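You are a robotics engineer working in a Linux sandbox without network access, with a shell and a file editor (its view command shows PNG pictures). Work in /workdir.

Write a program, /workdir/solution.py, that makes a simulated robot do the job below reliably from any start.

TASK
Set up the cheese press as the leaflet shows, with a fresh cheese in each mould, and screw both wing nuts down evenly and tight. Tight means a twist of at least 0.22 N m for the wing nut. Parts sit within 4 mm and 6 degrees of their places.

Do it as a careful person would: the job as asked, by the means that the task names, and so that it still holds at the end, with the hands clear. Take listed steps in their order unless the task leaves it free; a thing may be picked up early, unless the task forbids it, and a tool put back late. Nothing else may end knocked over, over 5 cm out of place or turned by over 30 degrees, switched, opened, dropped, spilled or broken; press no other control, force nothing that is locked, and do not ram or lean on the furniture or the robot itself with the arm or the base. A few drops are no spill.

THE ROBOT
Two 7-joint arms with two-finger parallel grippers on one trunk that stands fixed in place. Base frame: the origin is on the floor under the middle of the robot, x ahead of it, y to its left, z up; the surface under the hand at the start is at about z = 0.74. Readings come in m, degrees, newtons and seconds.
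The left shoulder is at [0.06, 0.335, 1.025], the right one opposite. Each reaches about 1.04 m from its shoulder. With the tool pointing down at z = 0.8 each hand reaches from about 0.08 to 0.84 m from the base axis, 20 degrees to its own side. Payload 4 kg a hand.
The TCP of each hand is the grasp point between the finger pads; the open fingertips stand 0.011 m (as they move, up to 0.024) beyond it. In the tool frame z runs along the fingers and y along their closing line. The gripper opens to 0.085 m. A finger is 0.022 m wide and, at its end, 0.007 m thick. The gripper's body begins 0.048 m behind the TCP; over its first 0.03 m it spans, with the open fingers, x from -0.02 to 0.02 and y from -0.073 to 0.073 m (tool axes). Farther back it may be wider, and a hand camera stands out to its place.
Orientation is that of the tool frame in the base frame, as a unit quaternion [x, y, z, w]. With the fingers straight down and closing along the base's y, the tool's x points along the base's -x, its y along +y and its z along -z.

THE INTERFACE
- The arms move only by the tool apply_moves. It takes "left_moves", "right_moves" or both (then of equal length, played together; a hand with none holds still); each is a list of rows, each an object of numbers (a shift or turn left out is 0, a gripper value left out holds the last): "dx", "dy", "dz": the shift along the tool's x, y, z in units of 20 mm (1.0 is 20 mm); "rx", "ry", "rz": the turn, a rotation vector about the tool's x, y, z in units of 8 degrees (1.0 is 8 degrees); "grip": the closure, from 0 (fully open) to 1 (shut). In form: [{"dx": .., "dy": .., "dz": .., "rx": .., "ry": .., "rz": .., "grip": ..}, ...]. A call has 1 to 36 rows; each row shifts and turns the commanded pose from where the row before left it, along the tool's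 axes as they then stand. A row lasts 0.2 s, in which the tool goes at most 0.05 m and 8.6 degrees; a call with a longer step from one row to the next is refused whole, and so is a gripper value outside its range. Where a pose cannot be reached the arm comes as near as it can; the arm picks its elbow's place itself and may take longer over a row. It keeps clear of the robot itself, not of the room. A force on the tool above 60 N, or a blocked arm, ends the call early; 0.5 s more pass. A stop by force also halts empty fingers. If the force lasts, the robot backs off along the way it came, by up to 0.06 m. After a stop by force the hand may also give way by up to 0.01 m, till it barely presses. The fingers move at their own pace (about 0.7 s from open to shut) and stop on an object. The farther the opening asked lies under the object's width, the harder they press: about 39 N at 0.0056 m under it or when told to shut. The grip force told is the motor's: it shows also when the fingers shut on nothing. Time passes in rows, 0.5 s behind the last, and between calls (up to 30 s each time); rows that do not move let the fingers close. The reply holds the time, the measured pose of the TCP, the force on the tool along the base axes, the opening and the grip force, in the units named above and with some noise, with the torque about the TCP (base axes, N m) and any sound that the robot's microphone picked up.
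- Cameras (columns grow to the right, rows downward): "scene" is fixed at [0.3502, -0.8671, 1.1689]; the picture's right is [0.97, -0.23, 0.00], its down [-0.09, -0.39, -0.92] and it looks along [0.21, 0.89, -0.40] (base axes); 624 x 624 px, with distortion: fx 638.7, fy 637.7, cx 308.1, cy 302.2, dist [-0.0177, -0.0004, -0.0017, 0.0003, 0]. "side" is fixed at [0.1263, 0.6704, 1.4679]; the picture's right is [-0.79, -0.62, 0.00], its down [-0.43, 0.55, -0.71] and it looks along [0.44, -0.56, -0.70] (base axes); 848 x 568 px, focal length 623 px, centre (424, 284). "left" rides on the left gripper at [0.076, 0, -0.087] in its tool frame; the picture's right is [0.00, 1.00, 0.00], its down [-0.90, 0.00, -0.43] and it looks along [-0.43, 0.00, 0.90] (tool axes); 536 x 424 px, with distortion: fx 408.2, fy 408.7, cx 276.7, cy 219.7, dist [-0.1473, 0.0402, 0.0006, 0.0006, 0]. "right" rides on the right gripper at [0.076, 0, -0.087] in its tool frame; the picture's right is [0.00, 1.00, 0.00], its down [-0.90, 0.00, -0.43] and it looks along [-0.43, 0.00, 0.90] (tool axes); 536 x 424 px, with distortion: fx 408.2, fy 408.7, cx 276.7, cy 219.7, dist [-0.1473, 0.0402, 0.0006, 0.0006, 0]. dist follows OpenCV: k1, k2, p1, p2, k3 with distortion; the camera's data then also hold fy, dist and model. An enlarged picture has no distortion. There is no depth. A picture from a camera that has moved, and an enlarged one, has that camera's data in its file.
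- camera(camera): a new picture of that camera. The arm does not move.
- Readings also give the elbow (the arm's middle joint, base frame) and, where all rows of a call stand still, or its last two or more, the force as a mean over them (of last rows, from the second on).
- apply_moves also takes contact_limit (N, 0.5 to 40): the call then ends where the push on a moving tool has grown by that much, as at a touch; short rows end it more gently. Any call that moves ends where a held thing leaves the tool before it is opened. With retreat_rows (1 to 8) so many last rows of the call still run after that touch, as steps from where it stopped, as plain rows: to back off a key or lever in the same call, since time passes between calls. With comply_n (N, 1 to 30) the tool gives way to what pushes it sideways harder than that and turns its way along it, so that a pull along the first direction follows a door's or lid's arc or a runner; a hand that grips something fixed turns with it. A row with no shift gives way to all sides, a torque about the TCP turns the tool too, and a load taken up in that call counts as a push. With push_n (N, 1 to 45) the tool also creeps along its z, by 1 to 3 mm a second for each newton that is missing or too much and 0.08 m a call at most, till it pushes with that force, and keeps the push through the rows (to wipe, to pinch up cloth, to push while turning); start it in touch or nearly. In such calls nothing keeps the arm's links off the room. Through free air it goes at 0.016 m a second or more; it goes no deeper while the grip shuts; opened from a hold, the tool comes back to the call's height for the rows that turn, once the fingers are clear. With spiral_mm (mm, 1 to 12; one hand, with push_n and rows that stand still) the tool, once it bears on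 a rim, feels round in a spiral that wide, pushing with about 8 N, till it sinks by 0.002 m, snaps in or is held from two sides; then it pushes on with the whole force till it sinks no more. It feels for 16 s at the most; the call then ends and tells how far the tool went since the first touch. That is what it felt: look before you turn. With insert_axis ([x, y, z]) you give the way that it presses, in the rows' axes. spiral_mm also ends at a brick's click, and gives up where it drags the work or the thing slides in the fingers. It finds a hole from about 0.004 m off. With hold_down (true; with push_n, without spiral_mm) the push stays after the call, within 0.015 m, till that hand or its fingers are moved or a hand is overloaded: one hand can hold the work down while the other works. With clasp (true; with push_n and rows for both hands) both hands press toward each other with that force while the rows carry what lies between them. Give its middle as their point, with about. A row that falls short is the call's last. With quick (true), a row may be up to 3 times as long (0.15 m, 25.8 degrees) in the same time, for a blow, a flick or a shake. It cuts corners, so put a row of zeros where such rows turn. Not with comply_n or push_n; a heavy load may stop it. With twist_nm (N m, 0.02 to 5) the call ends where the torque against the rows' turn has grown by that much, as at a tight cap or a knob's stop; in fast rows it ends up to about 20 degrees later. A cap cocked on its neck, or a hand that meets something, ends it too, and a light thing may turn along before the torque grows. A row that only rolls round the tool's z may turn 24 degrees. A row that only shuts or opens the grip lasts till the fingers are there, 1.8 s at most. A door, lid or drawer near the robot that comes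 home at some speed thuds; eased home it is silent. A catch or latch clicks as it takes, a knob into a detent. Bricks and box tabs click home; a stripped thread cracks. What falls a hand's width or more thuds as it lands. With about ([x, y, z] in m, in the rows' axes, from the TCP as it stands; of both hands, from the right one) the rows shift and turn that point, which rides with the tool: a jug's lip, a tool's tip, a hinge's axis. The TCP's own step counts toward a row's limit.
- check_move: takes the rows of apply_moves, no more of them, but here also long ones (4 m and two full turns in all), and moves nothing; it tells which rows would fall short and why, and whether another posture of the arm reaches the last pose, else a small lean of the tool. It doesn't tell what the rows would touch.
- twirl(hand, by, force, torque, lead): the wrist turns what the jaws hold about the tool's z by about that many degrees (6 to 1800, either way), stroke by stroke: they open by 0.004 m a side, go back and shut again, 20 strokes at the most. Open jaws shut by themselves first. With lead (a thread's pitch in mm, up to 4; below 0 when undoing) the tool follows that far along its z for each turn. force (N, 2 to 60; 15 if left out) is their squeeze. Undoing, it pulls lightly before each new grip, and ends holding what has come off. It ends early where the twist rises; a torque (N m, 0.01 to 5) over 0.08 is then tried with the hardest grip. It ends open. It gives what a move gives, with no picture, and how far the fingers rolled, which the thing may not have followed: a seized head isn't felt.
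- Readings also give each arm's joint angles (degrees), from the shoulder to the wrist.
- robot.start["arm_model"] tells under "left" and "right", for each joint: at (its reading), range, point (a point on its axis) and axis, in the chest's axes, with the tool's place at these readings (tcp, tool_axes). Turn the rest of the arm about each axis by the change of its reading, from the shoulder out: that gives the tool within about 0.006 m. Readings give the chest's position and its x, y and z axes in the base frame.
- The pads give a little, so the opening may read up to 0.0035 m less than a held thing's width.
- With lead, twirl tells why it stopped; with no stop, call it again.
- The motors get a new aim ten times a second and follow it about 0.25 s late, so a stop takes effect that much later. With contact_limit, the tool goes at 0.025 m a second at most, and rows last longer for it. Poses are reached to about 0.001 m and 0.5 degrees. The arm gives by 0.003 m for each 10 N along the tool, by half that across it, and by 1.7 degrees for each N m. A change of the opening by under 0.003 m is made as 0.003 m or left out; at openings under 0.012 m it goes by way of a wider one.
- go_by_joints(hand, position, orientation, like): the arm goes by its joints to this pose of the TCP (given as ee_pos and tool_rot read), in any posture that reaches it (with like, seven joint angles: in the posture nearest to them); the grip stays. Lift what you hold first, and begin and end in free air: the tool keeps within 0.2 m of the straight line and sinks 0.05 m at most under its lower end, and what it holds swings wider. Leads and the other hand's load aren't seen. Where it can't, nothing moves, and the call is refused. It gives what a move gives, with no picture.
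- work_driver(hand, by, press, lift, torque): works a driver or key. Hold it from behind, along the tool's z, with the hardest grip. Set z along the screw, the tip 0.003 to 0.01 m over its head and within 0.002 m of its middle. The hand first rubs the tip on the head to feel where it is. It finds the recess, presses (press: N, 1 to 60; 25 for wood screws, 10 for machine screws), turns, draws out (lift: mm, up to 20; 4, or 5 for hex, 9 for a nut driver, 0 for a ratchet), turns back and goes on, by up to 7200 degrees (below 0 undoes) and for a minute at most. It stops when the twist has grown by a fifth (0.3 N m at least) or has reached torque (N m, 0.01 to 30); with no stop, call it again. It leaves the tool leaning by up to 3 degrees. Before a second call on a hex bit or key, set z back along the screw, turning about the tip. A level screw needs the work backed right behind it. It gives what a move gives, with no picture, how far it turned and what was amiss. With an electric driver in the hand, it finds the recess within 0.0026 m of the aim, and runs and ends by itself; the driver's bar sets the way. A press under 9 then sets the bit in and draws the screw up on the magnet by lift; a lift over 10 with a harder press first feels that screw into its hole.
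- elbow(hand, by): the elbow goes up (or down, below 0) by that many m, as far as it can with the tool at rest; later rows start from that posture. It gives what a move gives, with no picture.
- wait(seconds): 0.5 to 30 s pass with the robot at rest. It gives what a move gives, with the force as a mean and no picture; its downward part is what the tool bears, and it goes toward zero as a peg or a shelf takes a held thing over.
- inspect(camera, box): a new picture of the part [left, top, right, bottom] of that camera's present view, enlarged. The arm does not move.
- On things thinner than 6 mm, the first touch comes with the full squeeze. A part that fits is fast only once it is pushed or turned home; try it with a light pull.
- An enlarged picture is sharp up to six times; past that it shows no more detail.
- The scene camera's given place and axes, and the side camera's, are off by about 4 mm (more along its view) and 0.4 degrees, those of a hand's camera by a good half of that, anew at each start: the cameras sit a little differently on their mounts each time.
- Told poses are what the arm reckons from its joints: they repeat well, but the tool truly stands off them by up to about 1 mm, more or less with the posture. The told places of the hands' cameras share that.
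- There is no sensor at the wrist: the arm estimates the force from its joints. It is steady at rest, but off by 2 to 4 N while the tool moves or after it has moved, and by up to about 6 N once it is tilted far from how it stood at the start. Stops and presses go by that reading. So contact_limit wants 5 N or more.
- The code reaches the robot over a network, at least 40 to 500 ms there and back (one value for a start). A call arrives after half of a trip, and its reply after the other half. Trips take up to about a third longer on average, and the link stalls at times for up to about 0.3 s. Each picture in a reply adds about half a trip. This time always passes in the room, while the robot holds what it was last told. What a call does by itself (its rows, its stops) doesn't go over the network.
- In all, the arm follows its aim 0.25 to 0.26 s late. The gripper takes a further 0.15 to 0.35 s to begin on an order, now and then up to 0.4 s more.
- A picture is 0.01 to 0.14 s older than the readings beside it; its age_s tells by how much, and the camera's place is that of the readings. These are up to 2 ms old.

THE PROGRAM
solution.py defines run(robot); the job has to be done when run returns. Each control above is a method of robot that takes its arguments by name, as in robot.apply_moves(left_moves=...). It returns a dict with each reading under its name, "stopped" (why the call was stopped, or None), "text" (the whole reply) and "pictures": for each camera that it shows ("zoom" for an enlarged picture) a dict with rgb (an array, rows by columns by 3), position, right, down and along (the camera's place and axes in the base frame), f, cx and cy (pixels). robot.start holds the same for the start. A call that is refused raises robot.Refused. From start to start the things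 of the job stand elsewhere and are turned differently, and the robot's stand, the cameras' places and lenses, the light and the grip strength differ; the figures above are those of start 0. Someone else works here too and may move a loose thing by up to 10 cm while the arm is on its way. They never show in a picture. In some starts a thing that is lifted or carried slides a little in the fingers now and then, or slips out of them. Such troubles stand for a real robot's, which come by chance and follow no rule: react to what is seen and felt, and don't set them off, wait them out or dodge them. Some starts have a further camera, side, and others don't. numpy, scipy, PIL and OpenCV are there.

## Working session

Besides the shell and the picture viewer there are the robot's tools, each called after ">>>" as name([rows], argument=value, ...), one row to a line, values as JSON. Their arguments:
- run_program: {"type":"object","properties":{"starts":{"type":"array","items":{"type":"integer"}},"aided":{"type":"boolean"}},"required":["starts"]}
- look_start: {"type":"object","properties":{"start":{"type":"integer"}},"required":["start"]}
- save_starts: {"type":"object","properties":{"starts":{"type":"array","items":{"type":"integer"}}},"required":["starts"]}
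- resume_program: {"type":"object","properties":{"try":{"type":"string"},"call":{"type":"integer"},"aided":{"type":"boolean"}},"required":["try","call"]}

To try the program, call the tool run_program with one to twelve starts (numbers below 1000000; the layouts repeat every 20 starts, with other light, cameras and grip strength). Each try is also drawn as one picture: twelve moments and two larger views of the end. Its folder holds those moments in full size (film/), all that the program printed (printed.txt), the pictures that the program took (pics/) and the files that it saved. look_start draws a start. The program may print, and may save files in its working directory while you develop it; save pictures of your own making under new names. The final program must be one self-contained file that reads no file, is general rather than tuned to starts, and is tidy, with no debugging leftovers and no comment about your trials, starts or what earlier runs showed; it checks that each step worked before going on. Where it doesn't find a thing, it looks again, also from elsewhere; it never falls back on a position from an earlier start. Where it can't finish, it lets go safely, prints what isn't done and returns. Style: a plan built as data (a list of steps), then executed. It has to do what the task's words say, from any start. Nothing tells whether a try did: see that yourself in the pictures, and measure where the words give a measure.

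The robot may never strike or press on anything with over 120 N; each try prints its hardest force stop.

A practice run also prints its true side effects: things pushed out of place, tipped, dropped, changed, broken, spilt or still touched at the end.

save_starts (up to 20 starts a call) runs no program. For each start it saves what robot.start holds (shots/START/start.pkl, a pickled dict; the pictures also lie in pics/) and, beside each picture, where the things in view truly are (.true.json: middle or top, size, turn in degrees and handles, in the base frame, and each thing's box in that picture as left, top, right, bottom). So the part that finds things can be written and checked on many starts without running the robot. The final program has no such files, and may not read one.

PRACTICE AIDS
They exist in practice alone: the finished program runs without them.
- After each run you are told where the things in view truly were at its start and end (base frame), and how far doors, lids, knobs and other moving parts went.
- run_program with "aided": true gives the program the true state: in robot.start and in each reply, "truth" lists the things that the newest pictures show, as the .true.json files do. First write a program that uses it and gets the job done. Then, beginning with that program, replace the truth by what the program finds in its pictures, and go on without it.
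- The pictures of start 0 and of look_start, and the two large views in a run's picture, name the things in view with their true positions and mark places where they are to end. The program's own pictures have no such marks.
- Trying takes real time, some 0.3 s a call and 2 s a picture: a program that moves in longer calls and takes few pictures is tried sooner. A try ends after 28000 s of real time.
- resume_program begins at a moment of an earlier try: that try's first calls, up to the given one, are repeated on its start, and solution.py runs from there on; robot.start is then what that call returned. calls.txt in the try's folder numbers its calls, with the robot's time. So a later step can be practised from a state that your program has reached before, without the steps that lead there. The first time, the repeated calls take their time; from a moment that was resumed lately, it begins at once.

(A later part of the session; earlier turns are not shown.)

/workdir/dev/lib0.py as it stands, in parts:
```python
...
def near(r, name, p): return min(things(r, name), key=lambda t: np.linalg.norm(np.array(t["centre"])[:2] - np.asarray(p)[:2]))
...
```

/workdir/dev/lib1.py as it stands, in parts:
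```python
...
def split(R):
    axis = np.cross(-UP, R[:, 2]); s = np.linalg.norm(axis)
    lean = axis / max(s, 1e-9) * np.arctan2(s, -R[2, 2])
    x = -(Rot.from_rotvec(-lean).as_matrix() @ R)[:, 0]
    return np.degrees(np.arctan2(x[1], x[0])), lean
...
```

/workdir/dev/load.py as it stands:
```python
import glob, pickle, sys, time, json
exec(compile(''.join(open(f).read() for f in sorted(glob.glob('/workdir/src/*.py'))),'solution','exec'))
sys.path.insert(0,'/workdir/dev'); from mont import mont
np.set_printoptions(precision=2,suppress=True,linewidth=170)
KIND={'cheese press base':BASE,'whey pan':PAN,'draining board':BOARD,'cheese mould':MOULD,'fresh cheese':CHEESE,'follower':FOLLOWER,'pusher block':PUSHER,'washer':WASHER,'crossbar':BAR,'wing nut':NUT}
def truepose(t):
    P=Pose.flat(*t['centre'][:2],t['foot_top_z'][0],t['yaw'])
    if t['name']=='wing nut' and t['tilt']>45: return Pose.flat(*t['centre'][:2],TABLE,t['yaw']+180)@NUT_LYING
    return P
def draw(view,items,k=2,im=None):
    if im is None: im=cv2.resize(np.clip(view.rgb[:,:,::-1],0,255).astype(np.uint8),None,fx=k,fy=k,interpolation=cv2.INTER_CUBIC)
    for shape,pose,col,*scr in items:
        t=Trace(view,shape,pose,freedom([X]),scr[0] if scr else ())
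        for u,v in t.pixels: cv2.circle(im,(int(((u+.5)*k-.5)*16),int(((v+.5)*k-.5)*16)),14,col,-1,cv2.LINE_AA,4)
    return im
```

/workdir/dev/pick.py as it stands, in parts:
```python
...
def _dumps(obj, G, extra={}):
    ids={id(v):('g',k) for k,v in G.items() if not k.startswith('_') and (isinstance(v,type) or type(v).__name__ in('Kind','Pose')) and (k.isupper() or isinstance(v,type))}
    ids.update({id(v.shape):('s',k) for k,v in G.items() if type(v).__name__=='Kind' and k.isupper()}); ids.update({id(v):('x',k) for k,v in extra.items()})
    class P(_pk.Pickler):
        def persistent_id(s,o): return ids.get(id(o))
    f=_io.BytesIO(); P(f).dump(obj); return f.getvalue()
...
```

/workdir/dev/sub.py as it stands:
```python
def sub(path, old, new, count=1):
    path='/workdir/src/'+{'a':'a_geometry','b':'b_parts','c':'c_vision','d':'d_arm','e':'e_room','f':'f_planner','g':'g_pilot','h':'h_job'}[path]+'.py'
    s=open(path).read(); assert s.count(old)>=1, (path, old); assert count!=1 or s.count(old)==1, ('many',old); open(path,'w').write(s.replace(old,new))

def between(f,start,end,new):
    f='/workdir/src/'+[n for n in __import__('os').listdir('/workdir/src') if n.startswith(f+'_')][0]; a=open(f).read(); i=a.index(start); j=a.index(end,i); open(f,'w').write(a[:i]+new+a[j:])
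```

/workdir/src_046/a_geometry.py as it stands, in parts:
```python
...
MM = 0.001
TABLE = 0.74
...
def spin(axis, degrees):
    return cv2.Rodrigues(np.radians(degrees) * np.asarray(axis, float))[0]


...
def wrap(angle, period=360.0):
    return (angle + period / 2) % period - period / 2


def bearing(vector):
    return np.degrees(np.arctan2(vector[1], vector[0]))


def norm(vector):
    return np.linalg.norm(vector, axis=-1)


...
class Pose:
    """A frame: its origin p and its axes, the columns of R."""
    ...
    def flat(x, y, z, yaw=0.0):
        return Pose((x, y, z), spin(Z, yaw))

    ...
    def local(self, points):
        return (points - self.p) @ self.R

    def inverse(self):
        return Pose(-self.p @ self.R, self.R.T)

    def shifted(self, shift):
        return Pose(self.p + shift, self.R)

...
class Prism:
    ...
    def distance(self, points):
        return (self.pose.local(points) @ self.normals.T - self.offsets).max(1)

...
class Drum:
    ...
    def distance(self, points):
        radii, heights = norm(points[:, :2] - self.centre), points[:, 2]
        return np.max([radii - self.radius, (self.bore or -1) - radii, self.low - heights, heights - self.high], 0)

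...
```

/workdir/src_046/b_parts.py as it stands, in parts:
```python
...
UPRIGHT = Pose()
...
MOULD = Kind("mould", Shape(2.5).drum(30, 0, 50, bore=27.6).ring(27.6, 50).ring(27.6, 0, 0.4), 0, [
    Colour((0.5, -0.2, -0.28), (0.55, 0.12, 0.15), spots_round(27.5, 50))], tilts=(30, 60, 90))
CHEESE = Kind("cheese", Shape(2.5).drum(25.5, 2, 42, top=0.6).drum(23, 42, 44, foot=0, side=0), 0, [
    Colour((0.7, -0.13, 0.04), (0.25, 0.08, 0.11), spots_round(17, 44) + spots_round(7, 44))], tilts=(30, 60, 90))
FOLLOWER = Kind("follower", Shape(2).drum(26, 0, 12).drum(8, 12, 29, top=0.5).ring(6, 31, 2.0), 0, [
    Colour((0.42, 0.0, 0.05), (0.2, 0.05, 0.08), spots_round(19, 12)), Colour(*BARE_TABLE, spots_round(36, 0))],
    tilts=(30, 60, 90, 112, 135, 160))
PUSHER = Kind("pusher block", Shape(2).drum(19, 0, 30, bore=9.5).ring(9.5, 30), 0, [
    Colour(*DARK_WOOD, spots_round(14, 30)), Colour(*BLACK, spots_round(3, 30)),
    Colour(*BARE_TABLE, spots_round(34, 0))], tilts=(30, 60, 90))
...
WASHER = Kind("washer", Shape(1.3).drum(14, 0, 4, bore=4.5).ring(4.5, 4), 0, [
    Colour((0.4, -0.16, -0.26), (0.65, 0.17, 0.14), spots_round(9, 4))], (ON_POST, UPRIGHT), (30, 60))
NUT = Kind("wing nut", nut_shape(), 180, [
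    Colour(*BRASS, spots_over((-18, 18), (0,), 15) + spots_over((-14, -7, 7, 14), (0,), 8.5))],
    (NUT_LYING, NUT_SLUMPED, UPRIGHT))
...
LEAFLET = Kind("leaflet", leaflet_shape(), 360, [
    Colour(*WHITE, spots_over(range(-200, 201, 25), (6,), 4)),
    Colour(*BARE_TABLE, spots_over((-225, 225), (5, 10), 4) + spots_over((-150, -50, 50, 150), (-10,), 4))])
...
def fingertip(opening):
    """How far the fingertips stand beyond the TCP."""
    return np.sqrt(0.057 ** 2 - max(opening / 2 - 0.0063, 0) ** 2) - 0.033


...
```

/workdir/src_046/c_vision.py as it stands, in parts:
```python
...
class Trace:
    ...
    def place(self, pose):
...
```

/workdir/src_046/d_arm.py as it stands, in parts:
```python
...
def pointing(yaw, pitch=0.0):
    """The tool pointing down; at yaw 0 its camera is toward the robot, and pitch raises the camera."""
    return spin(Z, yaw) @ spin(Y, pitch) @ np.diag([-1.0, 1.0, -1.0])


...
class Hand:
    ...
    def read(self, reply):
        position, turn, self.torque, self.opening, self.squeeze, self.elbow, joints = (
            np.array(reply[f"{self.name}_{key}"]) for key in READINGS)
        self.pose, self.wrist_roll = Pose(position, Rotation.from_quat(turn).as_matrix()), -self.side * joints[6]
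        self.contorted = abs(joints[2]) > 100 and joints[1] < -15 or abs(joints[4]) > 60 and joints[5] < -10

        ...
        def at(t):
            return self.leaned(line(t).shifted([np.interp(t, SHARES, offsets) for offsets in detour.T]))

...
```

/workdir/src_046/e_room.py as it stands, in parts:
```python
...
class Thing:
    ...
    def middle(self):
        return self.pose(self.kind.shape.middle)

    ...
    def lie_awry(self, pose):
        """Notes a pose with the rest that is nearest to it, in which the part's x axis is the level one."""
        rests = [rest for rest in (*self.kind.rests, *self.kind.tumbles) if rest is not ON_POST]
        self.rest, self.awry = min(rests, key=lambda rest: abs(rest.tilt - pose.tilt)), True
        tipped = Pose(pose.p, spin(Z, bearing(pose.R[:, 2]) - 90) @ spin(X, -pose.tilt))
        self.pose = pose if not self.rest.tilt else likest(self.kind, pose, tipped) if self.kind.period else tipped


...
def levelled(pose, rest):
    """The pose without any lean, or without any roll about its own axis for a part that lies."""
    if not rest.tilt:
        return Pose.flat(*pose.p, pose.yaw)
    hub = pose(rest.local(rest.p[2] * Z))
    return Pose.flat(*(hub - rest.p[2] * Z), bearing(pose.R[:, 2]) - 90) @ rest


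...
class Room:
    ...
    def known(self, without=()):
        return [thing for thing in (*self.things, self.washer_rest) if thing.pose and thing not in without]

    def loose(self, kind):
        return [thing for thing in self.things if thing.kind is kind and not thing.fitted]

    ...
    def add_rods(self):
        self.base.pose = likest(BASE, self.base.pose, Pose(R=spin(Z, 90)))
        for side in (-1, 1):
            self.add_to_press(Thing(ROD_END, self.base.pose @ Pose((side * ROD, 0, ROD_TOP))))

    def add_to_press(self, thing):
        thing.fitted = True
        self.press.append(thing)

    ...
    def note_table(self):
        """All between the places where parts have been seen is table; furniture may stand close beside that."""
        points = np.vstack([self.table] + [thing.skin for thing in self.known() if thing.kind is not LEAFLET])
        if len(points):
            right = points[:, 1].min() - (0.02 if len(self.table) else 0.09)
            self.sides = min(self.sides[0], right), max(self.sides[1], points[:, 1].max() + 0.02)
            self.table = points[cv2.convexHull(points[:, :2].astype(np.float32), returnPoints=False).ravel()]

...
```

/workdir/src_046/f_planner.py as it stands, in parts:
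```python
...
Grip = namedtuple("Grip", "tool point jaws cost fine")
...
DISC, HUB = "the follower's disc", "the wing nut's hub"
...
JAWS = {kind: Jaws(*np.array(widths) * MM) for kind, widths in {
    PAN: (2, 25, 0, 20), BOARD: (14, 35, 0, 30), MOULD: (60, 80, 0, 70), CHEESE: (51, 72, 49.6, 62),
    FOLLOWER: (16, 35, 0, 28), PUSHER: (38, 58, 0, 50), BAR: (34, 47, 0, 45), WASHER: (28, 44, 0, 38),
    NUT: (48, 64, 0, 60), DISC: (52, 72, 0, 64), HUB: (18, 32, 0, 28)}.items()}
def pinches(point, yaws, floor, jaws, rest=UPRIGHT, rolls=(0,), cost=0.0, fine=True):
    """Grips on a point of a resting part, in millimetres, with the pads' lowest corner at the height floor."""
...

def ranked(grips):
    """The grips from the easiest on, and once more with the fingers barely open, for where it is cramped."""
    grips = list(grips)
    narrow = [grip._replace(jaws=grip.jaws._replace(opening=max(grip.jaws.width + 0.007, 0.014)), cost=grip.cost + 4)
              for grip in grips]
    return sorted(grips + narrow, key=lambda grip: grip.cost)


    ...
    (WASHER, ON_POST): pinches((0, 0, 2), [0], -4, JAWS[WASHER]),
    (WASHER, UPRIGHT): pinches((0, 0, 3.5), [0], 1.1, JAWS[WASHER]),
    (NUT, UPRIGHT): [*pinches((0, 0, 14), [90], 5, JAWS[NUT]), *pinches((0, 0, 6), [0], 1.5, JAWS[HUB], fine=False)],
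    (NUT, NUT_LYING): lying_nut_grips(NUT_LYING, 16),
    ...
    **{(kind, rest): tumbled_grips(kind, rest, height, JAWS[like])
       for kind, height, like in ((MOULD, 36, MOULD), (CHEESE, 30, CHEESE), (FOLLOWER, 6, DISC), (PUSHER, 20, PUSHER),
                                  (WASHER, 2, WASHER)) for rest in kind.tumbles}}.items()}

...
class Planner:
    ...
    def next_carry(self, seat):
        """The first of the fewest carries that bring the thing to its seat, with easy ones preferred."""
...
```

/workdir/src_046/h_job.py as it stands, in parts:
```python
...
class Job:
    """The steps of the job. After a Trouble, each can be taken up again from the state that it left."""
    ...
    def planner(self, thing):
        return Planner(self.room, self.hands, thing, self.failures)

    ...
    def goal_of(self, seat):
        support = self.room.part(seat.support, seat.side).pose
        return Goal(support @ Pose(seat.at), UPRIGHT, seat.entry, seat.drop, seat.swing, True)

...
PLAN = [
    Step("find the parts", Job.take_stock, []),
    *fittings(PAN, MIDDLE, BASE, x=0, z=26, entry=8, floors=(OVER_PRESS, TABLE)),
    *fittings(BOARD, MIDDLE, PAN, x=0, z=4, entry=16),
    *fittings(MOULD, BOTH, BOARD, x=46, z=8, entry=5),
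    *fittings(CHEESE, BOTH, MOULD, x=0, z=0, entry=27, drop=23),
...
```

```bash
cd /workdir; ls runs/047_start128 runs/047_start128/film; cat dev/eo.py; ls runs/047_start128/pics/*.png | tail -22; tail -60 runs/047_start128/calls.txt | cut -c1-170
```

```text
runs/047_start128:
calls.txt
film
film.png
pics
printed.txt
solution.py

runs/047_start128/film:
00_0s.png
01_29s.png
02_47s.png
03_112s.png
04_153s.png
05_193s.png
06_233s.png
07_296s.png
08_387s.png
09_481s.png
10_569s.png
11_677s.png
exec(open('/workdir/dev/fits.py').read())
import re
def rawfits(run):
    f=open(f'/workdir/runs/{run}/fits.pkl','rb'); out=[]
    while True:
        try: d=_loads(pickle.load(f),globals())
        except EOFError: break
        k=[k for k in list(KIND.values())+[ROD_END] if k.shape is d['shape']]; d['kind']=k[0] if k else None; d['n']=d['pic'][0]; out.append(d)
    return out
runs=sorted(r.split('/')[-1] for a in sys.argv[1:] for r in glob.glob(f'/workdir/runs/{a}*'))
for run in runs:
    F=rawfits(run); log=open(f'/workdir/runs/{run}/log.txt').read().split('\n'); out=[]; n=None
    for l in log:
        m=re.search(r'#(\d+) ',l)
        if m: n=int(m[1])
        m=re.search(r'DONE (\d+)',l)
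        if m and 1<=int(m[1])<=10:
            i=int(m[1]); seat=PLAN[i].details[0]
            B=[d for d in F if d['kind'] is BASE and d['truth']]; b=min(B,key=lambda d:abs(d['n']-n))['truth']
            tb=likest(BASE,truepose(b),Pose(R=spin(Z,90)))
            t=[d for d in F if d['n']==n and d['kind'] is seat.kind][-1]['truth']
            off=(tb.local(np.array(t['centre']))-seat.side*.046*X)[:2]*1000
            out.append('%s(%4.1f %4.1f)'%(seat.kind.name[:3],*off)+('%4.1f'%wrap(t['yaw']-b['yaw'],180) if seat.kind.period else ''))
    print(run[9:].rjust(3),*out)
runs/047_start128/pics/271_right.png
runs/047_start128/pics/273_right.png
runs/047_start128/pics/280_right.png
runs/047_start128/pics/283_right.png
runs/047_start128/pics/285_right.png
runs/047_start128/pics/289_right.png
runs/047_start128/pics/291_right.png
runs/047_start128/pics/293_right.png
runs/047_start128/pics/300_right.png
runs/047_start128/pics/303_right.png
runs/047_start128/pics/305_right.png
runs/047_start128/pics/309_right.png
runs/047_start128/pics/311_right.png
runs/047_start128/pics/321_right.png
runs/047_start128/pics/323_right.png
runs/047_start128/pics/325_right.png
runs/047_start128/pics/327_right.png
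runs/047_start128/pics/330_right.png
runs/047_start128/pics/332_right.png
runs/047_start128/pics/338_right.png
runs/047_start128/pics/341_right.png
runs/047_start128/pics/345_right.png
248 546.5 s apply_moves
249 546.6 s camera
250 548.1 s apply_moves
251 549.6 s apply_moves
252 552.4 s apply_moves
253 552.5 s camera
254 556.0 s apply_moves
255 556.1 s camera
256 560.2 s apply_moves
257 560.3 s camera
258 564.7 s apply_moves
259 566.5 s apply_moves
260 567.7 s apply_moves
261 569.1 s apply_moves
262 573.5 s apply_moves
263 573.6 s camera
264 576.3 s apply_moves
265 579.0 s apply_moves
266 579.1 s camera
267 582.5 s apply_moves
268 582.7 s camera
269 584.3 s apply_moves
270 585.7 s apply_moves
271 587.2 s apply_moves
272 587.4 s camera
273 592.5 s apply_moves
274 592.6 s camera
275 596.6 s apply_moves
276 598.5 s apply_moves
277 599.8 s apply_moves
278 601.2 s apply_moves
279 602.8 s apply_moves
280 604.2 s apply_moves
281 605.9 s apply_moves
282 609.1 s apply_moves
283 609.2 s camera
284 611.4 s apply_moves
285 611.5 s camera
286 613.6 s apply_moves
287 613.8 s camera
288 628.1 s apply_moves
289 628.2 s camera
290 632.5 s apply_moves
291 632.6 s camera
292 642.7 s apply_moves
293 642.8 s camera
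294 646.8 s apply_moves
295 648.9 s apply_moves
296 650.1 s apply_moves
297 651.6 s apply_moves
298 655.2 s apply_moves
299 655.4 s camera
300 657.8 s apply_moves
301 660.4 s apply_moves
302 660.5 s camera
303 662.2 s apply_moves
304 663.6 s apply_moves
305 665.2 s apply_moves
306 665.3 s camera
307 676.5 s apply_moves
```

View /workdir/runs/047_start128/film.png

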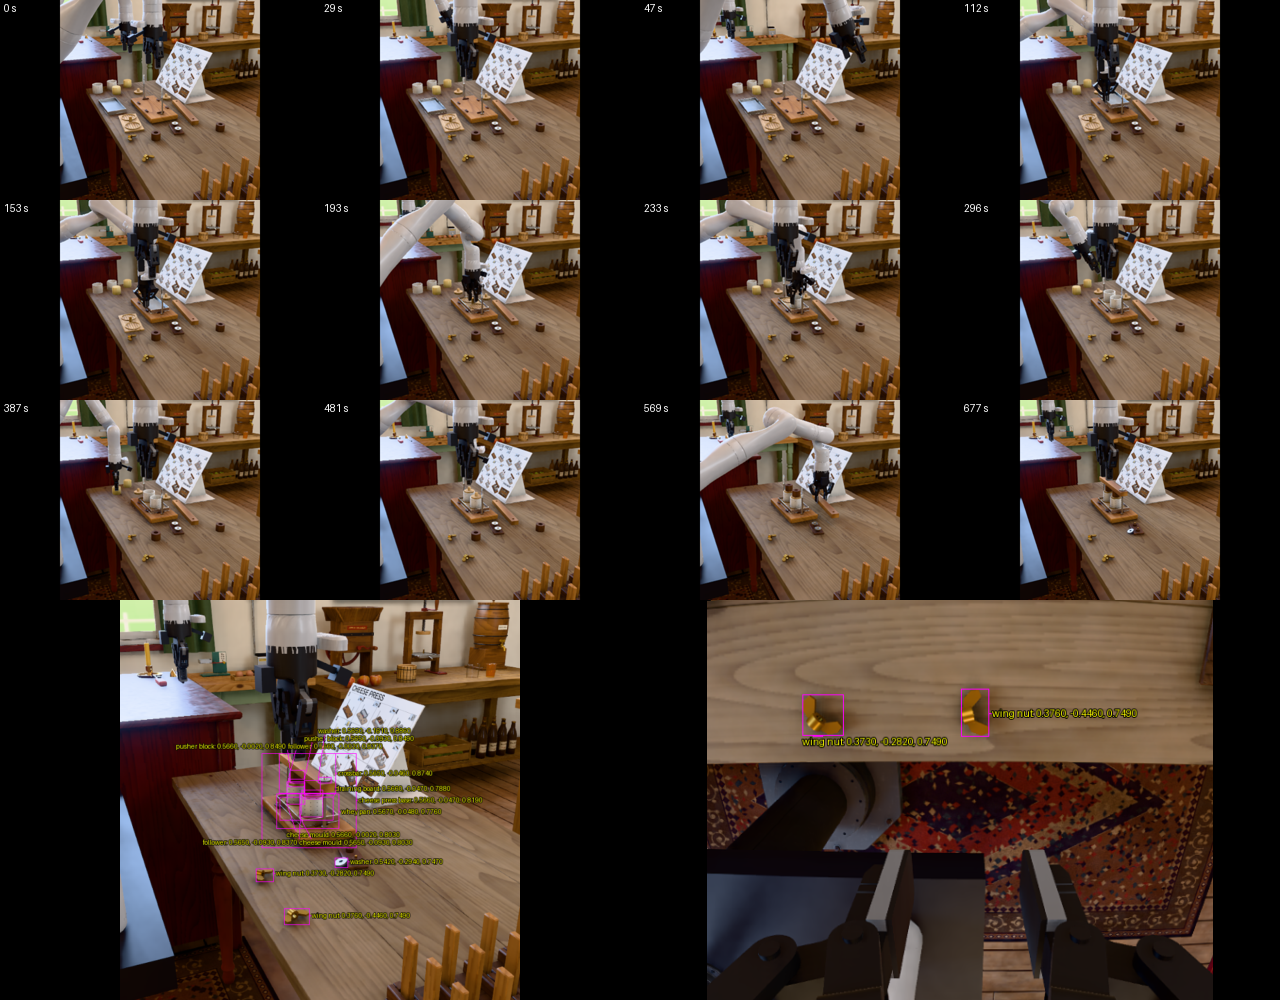

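```bash
cd /workdir; python - <<'E'
from PIL import Image
import glob
fs=sorted(glob.glob('runs/047_start128/pics/*_right.png'))[-12:]
print([f.split('/')[-1] for f in fs])
W=Image.new('RGB',(536*3,424*2))
for i,f in enumerate([fs[k] for k in (1,2,6,7,8,9)]): W.paste(Image.open(f),(536*(i%3),424*(i//3)))
W.save('/tmp/w.png')
E
ls runs/047_start128/pics | tail -8; cat runs/047_start128/pics/330_right.json
```

```text
['305_right.png', '309_right.png', '311_right.png', '321_right.png', '323_right.png', '325_right.png', '327_right.png', '330_right.png', '332_right.png', '338_right.png', '341_right.png', '345_right.png']
332_right.json
332_right.png
338_right.json
338_right.png
341_right.json
341_right.png
345_right.json
345_right.png
{"position": [0.5952, -0.2393, 0.9027], "right": [0.7054, -0.7089, -0.0018], "down": [-0.6384, -0.6363, 0.433], "along": [-0.3081, -0.3043, -0.9014], "f": 408.2, "cx": 276.7, "cy": 219.7, "fy": 408.7, "dist": [-0.1473, 0.0402, 0.0006, 0.0006, 0], "model": "radial", "age_s": 0.074}
```

View /tmp/w.png

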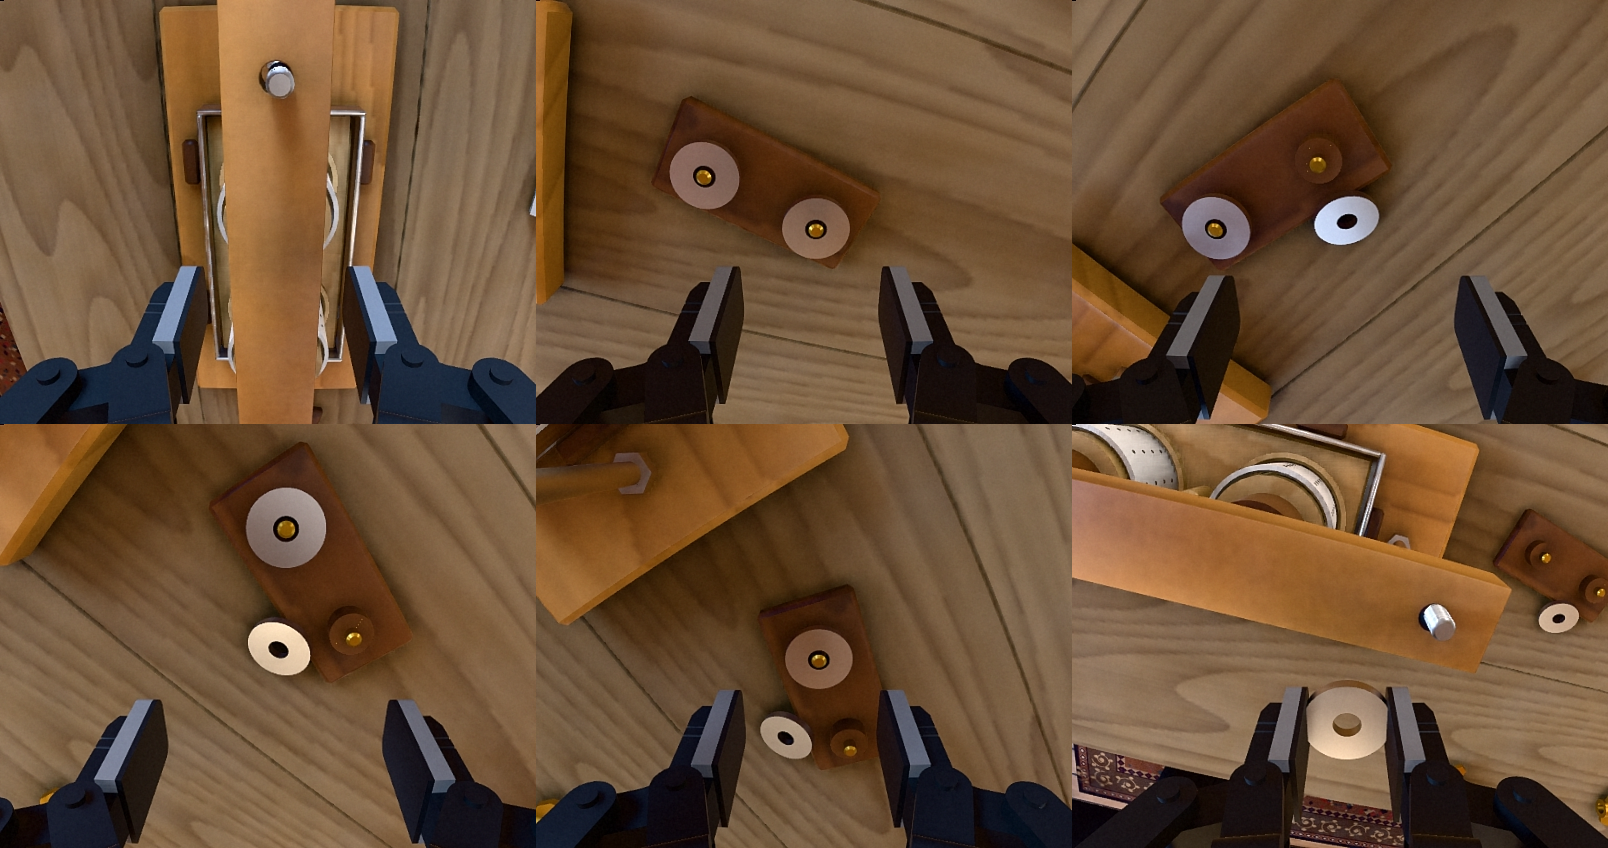

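```bash
cd /workdir; cat runs/0{30,34,35,38,41,43,44,45,46,47}_*/printed.txt | grep -v "twist at\|is set up" | sed 's/^[^:]*: //; s/[0-9.]\+ mm/N mm/' | cut -c1-70 | sort | uniq -c | sort -rn | head -50; ls runs | grep -c -E "^0(30|34|35|38|41|43|44|47)_"; grep -h "stray.* washer" runs/0*/log.txt | cut -c1-200 | head -20; ls dev; cat dev/p1.py; cat dev/chaos.py
```

```text
    122 it found no way there; nothing moved
     27 the draining board stays N mm above its place
     21 the left arm fell N mm short
     19 the wing nut is not where it was
     17 the follower stays N mm above its place
     14 the crossbar stays N mm above its place
     12 the wing nut slipped out of the fingers
     11 the whey pan stays N mm above its place
      8 the wing nut gets no nearer to its place
      7 the draining board slipped out of the fingers
      7 the draining board is not where it was
      7 the cheese slipped out of the fingers
      6 the pusher block slipped out of the fingers
      6 the follower slipped out of the fingers
      6 the fingers shut to N mm on the wing nut
      6 the crossbar slipped out of the fingers
      5 the whey pan is not where it was
      5 the cheese is not where it was
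      4 the mould is not where it was
      4 the follower is not where it was
      4 it went wrong 12 times. Not done: fit the right wing nut; fit the left
      3 the pusher block is not where it was
      3 the mould stays N mm above its place
      3 the mould slipped out of the fingers
      3 row 5 steps farther than a row can; nothing moved
      3 no hand can get at the wing nut. Not done: fit the left wing nut; run 
      2 the whey pan slipped out of the fingers
      2 the washer slipped out of the fingers
      2 the fingers met something on their way to the whey pan
      2 the fingers do not get astride the wing nut
      2 row 26 steps farther than a row can; nothing moved
      2 it went wrong 12 times. Not done: fit the left wing nut; run the right
      2 a mould is nowhere to be seen. Not done: fit the left mould; fit the r
      1 there is no room to put the whey pan down. Not done: fit the whey pan;
      1 the wing nut stays N mm above its place
      1 the wing nut met something on its way down to the table
      1 the right arm fell N mm short
      1 the follower lies N mm off its place
      1 the fingers shut to N mm on the cheese
      1 the crossbar is not where it was
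      1 row 35 steps farther than a row can; nothing moved
      1 row 28 steps farther than a row can; nothing moved
      1 row 25 steps farther than a row can; nothing moved
      1 row 24 steps farther than a row can; nothing moved
      1 row 22 steps farther than a row can; nothing moved
      1 row 18 steps farther than a row can; nothing moved
      1 nowhere to be seen: follower. Not done: find the parts; fit the whey p
      1 no hand can get at the washer. Not done: fit the left washer; fit the 
      1 it went wrong 16 times. Not done: fit the draining board; fit the righ
      1 a pusher block is nowhere to be seen. Not done: fit the right pusher b
96
311 660s  stray washer truly (492 -185 759) tilt 0 | err(-1.0 -0.9 0.0) tilt 0.0/0 cpu 9
297 668s  stray 3 washer truly (512 -173 742) tilt 0 | 0.80 e2 t0 | 0.57 e111 t81a | 0.52 e207 t60a cpu 8
301 687s  stray 2 washer truly (512 -173 742) tilt 0 | 0.66 e1 t0 | 0.29 e8 t52a | 0.25 e55 t65a cpu 3
build.py
c1.py
c2.py
c3.py
c4.py
c5.py
c6.py
c7.py
c8.py
chaos.py
e1.py
e10.py
e11.py
e12.py
e13.py
e14.py
e15.py
e16.py
e17.py
e2.py
e20.py
e20a.py
e3.py
e4.py
e5.py
e6.py
e7.py
e8.py
e9.py
eo.py
fits.py
footer.py
g1.py
g2.py
g3.py
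h1.py
h2.py
j1.py
j2.py
j3.py
k1.py
lib0.py
lib1.py
load.py
m1.png
m2.png
m3.png
mont.py
mounts.pkl
n2.py
n3.py
ng.py
ortho.py
p1.py
p2.py
p3.py
p4.py
pick.py
pv.py
q1.py
q2.py
qs.py
qt.py
r1.py
s1.py
s10.py
s11.py
s12.py
s2.py
s3.py
s4.py
s5.py
s6.py
s7.py
s8.py
s9.py
sn.py
sub.py
survey.py
sv.py
t1.py
t2.py
t3.py
t4.py
t5.py
t6.py
t7.py
t8.py
u1.py
u2.py
v1.py
v2.py
vis.py
x1.py
x2.py
x3.py
x4.py
x5.py
x6.py
x7.py
exec(open('/workdir/dev/load.py').read())
class R: pass
PATHS=[]
for s in map(int,sys.argv[1:]):
    robot=R(); robot.start=pickle.load(open(f'/workdir/shots/{s}/start.pkl','rb'))
    T={}
    for f in glob.glob(f'/workdir/shots/{s}/pics/*.true.json'):
        for t in json.load(open(f))['things']: T[t['name'],tuple(t['centre'])]=t
    job=Job(robot); room=job.room
    for t in T.values():
        if t['name'] not in KIND: continue
        th=[x for x in room.things if x.kind is KIND[t['name']] and not x.pose][0]; th.pose=truepose(t); th.rest=th.kind.rests[0]
    miss=[t.kind.name for t in room.things if not t.pose and t.kind is not LEAFLET]
    if miss: print(s,'missing',miss); continue
    posts=[t.pose.p for t in room.loose(WASHER)]; room.washer_rest.pose=Pose.flat(*np.mean(posts,0)[:2],TABLE,bearing(posts[0]-posts[1]))
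    room.note_table(); room.add_rods(); out=[]; t0=time.time()
    try:
      for step in PLAN:
        if step.action is not Job.fit_part: continue
        seat=step.details[0]
        for n in range(6):
            t1=time.time(); c=job.choose(seat); dt=time.time()-t1; tool=c.pick@c.grip.tool
            lean=np.degrees(np.arccos(-tool.R[2,2]))
            out.append('%s%s%s:%.1f%s%s'%(c.thing.kind.name[:3] if c.thing.kind not in(PAN,NUT,BOARD) else {PAN:'pan',NUT:'nut',BOARD:'boa'}[c.thing.kind],c.hand.name[0].upper(),'' if c.goal.fine else '~',c.cost%10,'/%d'%round(lean) if lean>1 else '','[%.0fs]'%dt if dt>3 else ''))
            h=c.hand; h.aim=tool.shifted(APPROACH*Z); h.wrist_roll=h.heading(h.aim); h.opening=c.grip.jaws.width; h.load=Load(c.thing,c.grip,c.grip.tool.inverse()); c.thing.pose=None
            g=resting_pose(c.goal,h.load.pose).shifted(((c.goal.entry+HOVER) if c.goal.fine else .058)*Z); t2=time.time(); P=[h.aim]+sum(job.pilot.legs(h,g),[])
            assert max(norm(b.p-a.p) for a,b in zip(P,P[1:]))<.0495 and max(norm(turn_of(a.R.T@b.R)) for a,b in zip(P,P[1:]))<8.5
            out[-1]+='^%d(%d)'%(1000*(max(p.p[2] for p in P)-g.p[2]),len(P))+('[%.0fs]'%(time.time()-t2) if time.time()-t2>1.5 else ''); h.load=None; PATHS.append((s,np.array([p.p for p in P])))
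            c.thing.pose,c.thing.rest=levelled(c.goal.pose,c.goal.rest),c.goal.rest
            if c.goal.fine: c.thing.pose=likest(c.thing.kind,c.thing.pose,room.base.pose); room.add_to_press(c.thing); break
        else: out.append('LOOP')
    except GiveUp as e: out.append('GIVEUP '+str(e))
    print(s,'%.0fs'%(time.time()-t0),*out,flush=True)

# own deliberate drops, to practise the recovery
import random as _rnd
_P=0.4; _KINDS=None
class _C: rng=None; armed=False; n=0
def _go(s,hand,goal,opening=None):
    if _C.rng is None: _C.rng=_rnd.Random(int(hand.robot.start['left_ee_pos'][0]*1e4)+int(hand.robot.start['pictures']['left']['rgb'].sum())%1000)
    far=norm(level(goal.p-hand.aim.p))>.08
    if hand.load and far and (not _KINDS or hand.load.thing.kind in _KINDS) and getattr(hand.load.thing,'drops',0)<1 and _C.rng.random()<_P:
        hand.load.thing.drops=1; _C.armed=True
    try: _go0(s,hand,goal,opening)
    finally: _C.armed=False
_go0=Pilot.go; Pilot.go=_go
_send0=Hand.send
def _send(s,rows,**k):
    if _C.armed and len(rows)>5:
        _C.armed=False; n=len(rows); i=int(n*_C.rng.uniform(.1,1) if _C.rng.random()<.5 else n*_C.rng.uniform(.5,.9)); i=max(0,min(i-2,n-1))
        rows=rows[:i+5]; rows[i]['grip']=float(1-min(FULL_OPENING,s.load.grip.jaws.width+.02)/FULL_OPENING); _say('DROP',s.load.thing.kind.name,'row',i,'of',n); _D.since-=25
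        try: return _send0(s,rows,**k)
        finally: s.resync()
    return _send0(s,rows,**k)
Hand.send=_send
```

```bash
cd /workdir; ls shots; cat > dev/p5.py <<'E'
# planner coverage on synthetic fallen poses:  p5.py TAG KINDS COUNT STARTS...
exec(open('/workdir/dev/load.py').read())
class R: pass
tag,kinds,count=sys.argv[1],sys.argv[2].split(','),int(sys.argv[3])
def inside(shape,pts):
    g=np.min([s.distance(pts) for s in shape.solids],0); return np.max([g]+[-h.distance(pts) for h in shape.holes],0)
SURF={}
def surface(shape,step):
    if (id(shape),step) not in SURF:
        lo,hi=shape.bounds; g=np.mgrid[lo[0]:hi[0]+1e-4:step,lo[1]:hi[1]+1e-4:step,lo[2]:hi[2]+1e-4:min(step,.001)].reshape(3,-1).T
        d=np.concatenate([inside(shape,c) for c in np.array_split(g,len(g)//200000+1)]); SURF[id(shape),step]=np.vstack([g[(d<1e-5)&(d>-.0012)],shape.skin])
    return SURF[id(shape),step]
def heights(room,without):
    H=np.full((1100,1500),TABLE)
    for t in room.known([without]):
        if t.kind is LEAFLET: continue
        p=t.pose(surface(t.kind.shape,.0007 if t.kind.shape.size.max()<.1 else .001)); c=np.round(p[:,:2]*1000).astype(int)+(0,750); np.maximum.at(H,tuple(c.T),p[:,2])
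    return H
def settle_(kind,H,xy,R0,rng):
    pts=surface(kind.shape,.002 if kind.shape.size.max()<.1 else .004)-kind.shape.middle; pts=pts[::len(pts)//2500+1]; pts=np.vstack([pts,kind.shape.skin-kind.shape.middle])
    def z(R,xy):
        p=pts@R.T; c=np.round((p[:,:2]+xy)*1000).astype(int)+(0,750); return (H[c[:,0].clip(0,1099),c[:,1].clip(0,1499)]-p[:,2]).max()
    R,best,xy0=R0,z(R0,xy),xy
    for i in range(900):
        a=rng.normal(size=3)*(1,1,.3)*rng.choice((.7,3,8)); R2=spin(a,1)@R; xy2=xy+rng.normal(size=2)*.0007*(rng.random()<.5); z2=z(R2,xy2)
        if z2+.45*norm(xy2-xy)<best-1e-6: R,best,xy=R2,z2,xy2
    return Pose(np.r_[xy,best]-R@kind.shape.middle,R)
OUT=[]
for s in map(int,sys.argv[4:]):
    robot=R(); robot.start=pickle.load(open(f'/workdir/shots/{s}/start.pkl','rb')); T={}
    for f in glob.glob(f'/workdir/shots/{s}/pics/*.true.json'):
        for t in json.load(open(f))['things']: T[t['name'],tuple(t['centre'])]=t
    job=Job(robot); room=job.room
    for t in T.values():
        if t['name'] not in KIND: continue
        th=[x for x in room.things if x.kind is KIND[t['name']] and not x.pose][0]; th.pose=truepose(t); th.rest=th.kind.rests[0]
    if [t for t in room.things if not t.pose and t.kind is not LEAFLET]: print(s,'missing'); continue
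    posts=[t.pose.p for t in room.loose(WASHER)]; room.washer_rest.pose=Pose.flat(*np.mean(posts,0)[:2],TABLE,bearing(posts[0]-posts[1]))
    room.note_table(); room.add_rods()
    for k,step in enumerate(PLAN):
        if step.action is not Job.fit_part: continue
        seat=step.details[0]; th=room.loose(seat.kind)[0]; place=job.goal_of(seat); home=th.middle; R0=th.pose.R
        if 'all' in kinds or seat.kind.name[:3] in kinds:
            H=heights(room,th)
            for n in range(count):
                rng=np.random.default_rng([s,k,n]); u=0 if n%2==0 else rng.uniform(.3,1)
                xy=(home+u*(place.pose.p-home))[:2]+rng.normal(size=2)*.014
                turn=spin(Z,rng.uniform(0,360) if not seat.kind.period or seat.kind is NUT else rng.normal()*10+u*wrap(place.pose.yaw-bearing(R0[:,0]),180))
                tip=spin(spin(Z,rng.uniform(0,360))[:,0],rng.uniform(0,90) if seat.kind.shape.size.max()<.1 and seat.kind is not WASHER and rng.random()<.4 else 0)
                pose=settle_(seat.kind,H,xy,tip@turn@R0,rng)
                if seat.kind in (WASHER,MOULD,CHEESE,PUSHER) and pose.tilt>90: pose=pose@Pose(2*seat.kind.shape.middle,spin(X,180))
                th.lie_awry(pose); flat=levelled(th.pose,th.rest); h=flat.p[2]-th.rest.p[2]-TABLE
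                if th.rest in seat.kind.rests and abs(h)<.004 and abs(th.pose.tilt-th.rest.tilt)<12: th.pose,th.awry=flat.shifted(-h*Z),False
                else: th.pose=th.pose.shifted(rng.normal(size=3)*.0008)
                t0=time.time(); c=job.planner(th).next_carry(place); near=min(room.known([th]),key=lambda o:seat.kind.shape.distance(th.pose.local(o.skin)))
                print(s,k,n,seat.kind.name.replace(' ','_'),'u %.1f'%u,'tilt %.0f z %.0f'%(th.pose.tilt,th.middle[2]*1000),'awry' if th.awry else 'flat','by',near.kind.name.replace(' ','_'),'%.0f'%(1000*seat.kind.shape.distance(th.pose.local(near.skin))),'OK %.1f'%c.cost if c else 'NONE','%.0fs'%(time.time()-t0),flush=True)
                if not c: OUT.append(_dumps((job,th,seat),globals(),{'robot':robot})) if '_dumps' in globals() else None
        th.pose,th.rest,th.awry=place.pose,UPRIGHT,False; room.add_to_press(th)
E
(OMP_NUM_THREADS=1 timeout 400 python dev/p5.py a was 12 8 3 > /tmp/p5a.txt 2>&1 &  OMP_NUM_THREADS=1 timeout 400 python dev/p5.py b all 4 1 5 14 > /tmp/p5b.txt 2>&1; wait); cat /tmp/p5a.txt; grep -c OK /tmp/p5b.txt; grep -v OK /tmp/p5b.txt
```

```text
0
1
10
11
12
13
14
15
16
17
18
19
2
3
4
5
6
7
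8
9
8 12 0 washer u 0.0 tilt 25 z 746 awry by washer_rest -1 NONE 6s
8 12 1 washer u 0.5 tilt 23 z 748 awry by washer_rest -1 NONE 7s
8 12 2 washer u 0.0 tilt 23 z 747 awry by washer_rest -1 NONE 8s
8 12 3 washer u 0.5 tilt 13 z 744 awry by washer_rest -1 NONE 10s
8 12 4 washer u 0.0 tilt 29 z 757 awry by washer -0 OK 11.8 2s
8 12 5 washer u 0.9 tilt 0 z 886 awry by base -0 OK 0.1 0s
8 12 6 washer u 0.0 tilt 45 z 758 awry by washer_rest -1 OK 12.4 1s
8 12 7 washer u 0.3 tilt 29 z 749 awry by washer_rest -1 NONE 6s
8 12 8 washer u 0.0 tilt 37 z 757 awry by washer_rest 1 NONE 7s
8 12 9 washer u 0.6 tilt 0 z 742 flat by base 2 NONE 9s
8 12 10 washer u 0.0 tilt 33 z 756 awry by washer_rest -1 OK 16.0 3s
8 12 11 washer u 0.8 tilt 0 z 886 awry by crossbar 0 OK 0.1 0s
8 13 0 washer u 0.0 tilt 35 z 751 awry by washer_rest 0 NONE 10s
8 13 1 washer u 0.8 tilt 88 z 796 awry by draining_board -0 NONE 9s
8 13 2 washer u 0.0 tilt 20 z 747 awry by washer_rest 0 OK 11.3 1s
8 13 3 washer u 0.7 tilt 0 z 886 awry by crossbar 0 OK 0.3 0s
8 13 4 washer u 0.0 tilt 39 z 751 awry by washer_rest -1 OK 12.0 1s
8 13 5 washer u 0.7 tilt 26 z 785 awry by draining_board 1 NONE 9s
8 13 6 washer u 0.0 tilt 2 z 748 awry by washer_rest -2 OK 0.3 0s
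8 13 7 washer u 0.4 tilt 90 z 781 awry by base 1 OK 11.5 3s
8 13 8 washer u 0.0 tilt 39 z 750 awry by washer_rest -1 NONE 9s
8 13 9 washer u 0.4 tilt 0 z 886 awry by crossbar -0 OK 0.5 0s
8 13 10 washer u 0.0 tilt 1 z 750 awry by washer_rest -0 OK 0.3 0s
8 13 11 washer u 0.5 tilt 0 z 887 awry by crossbar 1 OK 0.3 0s
3 12 0 washer u 0.0 tilt 36 z 757 awry by washer_rest -1 OK 11.5 2s
3 12 1 washer u 0.9 tilt 0 z 886 awry by crossbar 0 OK 0.1 0s
3 12 2 washer u 0.0 tilt 22 z 748 awry by washer_rest -0 NONE 9s
3 12 3 washer u 0.8 tilt 0 z 887 awry by crossbar 1 OK 0.4 0s
3 12 4 washer u 0.0 tilt 37 z 760 awry by washer_rest -1 OK 11.3 2s
3 12 5 washer u 0.5 tilt 0 z 742 flat by base 1 NONE 13s
3 12 6 washer u 0.0 tilt 38 z 751 awry by washer_rest 0 OK 11.9 1s
3 12 7 washer u 0.7 tilt 0 z 742 flat by base 6 NONE 14s
3 12 8 washer u 0.0 tilt 39 z 758 awry by washer_rest 0 OK 12.2 4s
3 12 9 washer u 0.8 tilt 67 z 753 awry by base -0 OK 12.1 1s
3 12 10 washer u 0.0 tilt 26 z 749 awry by washer_rest -0 NONE 11s
3 12 11 washer u 0.4 tilt 0 z 742 flat by washer_rest 10 OK 0.8 0s
3 13 0 washer u 0.0 tilt 26 z 749 awry by washer_rest -0 NONE 5s
3 13 1 washer u 1.0 tilt 35 z 775 awry by base -0 NONE 5s
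3 13 2 washer u 0.0 tilt 1 z 751 awry by washer_rest 0 OK 2.2 0s
3 13 3 washer u 0.7 tilt 0 z 886 awry by crossbar -0 OK 0.1 0s
3 13 4 washer u 0.0 tilt 0 z 742 flat by washer_rest 1 OK 10.6 0s
3 13 5 washer u 0.5 tilt 10 z 889 awry by washer -0 OK 0.7 0s
3 13 6 washer u 0.0 tilt 35 z 754 awry by washer_rest 1 OK 11.4 1s
3 13 7 washer u 0.7 tilt 0 z 886 awry by crossbar -0 OK 0.5 0s
3 13 8 washer u 0.0 tilt 23 z 751 awry by washer_rest -0 NONE 6s
3 13 9 washer u 0.5 tilt 0 z 886 awry by crossbar -0 OK 0.1 0s
3 13 10 washer u 0.0 tilt 19 z 747 awry by washer_rest 1 NONE 5s
3 13 11 washer u 0.5 tilt 0 z 786 awry by whey_pan -1 NONE 6s
160
1 2 3 draining_board u 0.8 tilt 180 z 787 awry by whey_pan 0 NONE 1s
1 5 1 cheese u 0.6 tilt 52 z 799 awry by whey_pan -2 NONE 60s
1 12 1 washer u 0.6 tilt 0 z 742 flat by base 5 NONE 14s
1 12 3 washer u 1.0 tilt 90 z 780 awry by base 0 NONE 12s
1 13 0 washer u 0.0 tilt 39 z 749 awry by washer_rest -1 NONE 11s
1 13 2 washer u 0.0 tilt 28 z 749 awry by washer_rest -0 NONE 9s
1 14 1 wing_nut u 0.6 tilt 120 z 747 flat by washer_rest -0 NONE 28s
5 11 1 crossbar u 0.8 tilt 46 z 845 awry by pusher_block -3 NONE 19s
5 11 3 crossbar u 0.7 tilt 90 z 802 awry by whey_pan -0 NONE 23s
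5 13 2 washer u 0.0 tilt 26 z 747 awry by washer_rest -1 NONE 10s
5 15 1 wing_nut u 0.7 tilt 160 z 753 awry by base 2 NONE 19s
14 11 1 crossbar u 0.5 tilt 50 z 761 awry by base -1 NONE 18s
14 12 1 washer u 0.3 tilt 24 z 748 awry by washer_rest -0 NONE 5s
14 12 2 washer u 0.0 tilt 20 z 749 awry by washer_rest 1 NONE 6s
14 13 0 washer u 0.0 tilt 24 z 750 awry by washer_rest -0 NONE 5s
14 13 1 washer u 0.3 tilt 0 z 766 awry by base -2 NONE 6s
14 13 3 washer u 0.6 tilt 6 z 788 awry by mould 0 NONE 7s
```

```bash
cd /workdir; python - <<'E'
exec(open('/workdir/dev/sub.py').read())
sub('f','''def ranked(grips):''','''def fallen_washer_grips(rest):
    """By the ends of its level diameter; shallow and with the pads set off, it can be had from beside a step."""
    jaws, point = JAWS[WASHER], 0.002 * Z
    slants = range(-30, 61, 10) if rest.tilt else (-10, 0, 10)
    for slant, side, offset, depth in itertools.product(slants, (1, -1), (0, 6, -6), (5, 3.5, 2, 0.8, 0)):
        R = pointing(90 * side, slant * side)
        tool = Pose(rest(point) + R @ (offset * MM, 0, depth * MM - fingertip(jaws.width)), R)
        cost = 0.01 * abs(slant - rest.tilt / 2) + 0.3 * (side < 0) + 0.05 * abs(offset) + 0.6 * max(0, 3.5 - depth)
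        yield Grip(rest.inverse() @ tool, point, jaws, cost, False)


def ranked(grips):''')
sub('f','''    (WASHER, UPRIGHT): pinches((0, 0, 3.5), [0], 1.1, JAWS[WASHER]),
''','''    (WASHER, UPRIGHT): [*pinches((0, 0, 3.5), [0], 1.1, JAWS[WASHER]), *fallen_washer_grips(UPRIGHT)],
    **{(WASHER, rest): fallen_washer_grips(rest) for rest in WASHER.tumbles},
''')
sub('f','''       for kind, height, like in ((MOULD, 36, MOULD), (CHEESE, 30, CHEESE), (FOLLOWER, 6, DISC), (PUSHER, 20, PUSHER),
                                  (WASHER, 2, WASHER)) for rest in kind.tumbles}}.items()}''','''       for kind, height, like in ((MOULD, 36, MOULD), (CHEESE, 30, CHEESE), (FOLLOWER, 6, DISC), (PUSHER, 20, PUSHER))
       for rest in kind.tumbles}}.items()}''')
E
(OMP_NUM_THREADS=1 timeout 420 python dev/p5.py a was 12 8 > /tmp/p5a.txt 2>&1 &  OMP_NUM_THREADS=1 timeout 420 python dev/p5.py a was 12 3 > /tmp/p5c.txt 2>&1; wait); cat /tmp/p5a.txt /tmp/p5c.txt
```

```text
8 12 0 washer u 0.0 tilt 25 z 746 awry by washer_rest -1 OK 11.5 7s
8 12 1 washer u 0.5 tilt 23 z 748 awry by washer_rest -1 NONE 139s
8 12 2 washer u 0.0 tilt 23 z 747 awry by washer_rest -1 OK 11.4 8s
8 12 3 washer u 0.5 tilt 13 z 744 awry by washer_rest -1 NONE 184s
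8 12 4 washer u 0.0 tilt 29 z 757 awry by washer -0 OK 11.0 10s
8 12 5 washer u 0.9 tilt 0 z 886 awry by base -0 OK 0.1 0s
8 12 6 washer u 0.0 tilt 45 z 758 awry by washer_rest -1 OK 11.9 8s
8 12 7 washer u 0.3 tilt 29 z 749 awry by washer_rest -1 OK 13.6 17s
8 12 8 washer u 0.0 tilt 37 z 757 awry by washer_rest 1 OK 12.4 7s
3 12 0 washer u 0.0 tilt 36 z 757 awry by washer_rest -1 OK 11.0 9s
3 12 1 washer u 0.9 tilt 0 z 886 awry by crossbar 0 OK 0.1 0s
3 12 2 washer u 0.0 tilt 22 z 748 awry by washer_rest -0 OK 12.0 5s
3 12 3 washer u 0.8 tilt 0 z 887 awry by crossbar 1 OK 0.4 1s
3 12 4 washer u 0.0 tilt 37 z 760 awry by washer_rest -1 OK 10.7 11s
3 12 5 washer u 0.5 tilt 0 z 742 flat by base 1 NONE 202s
3 12 6 washer u 0.0 tilt 38 z 751 awry by washer_rest 0 OK 11.4 8s
```

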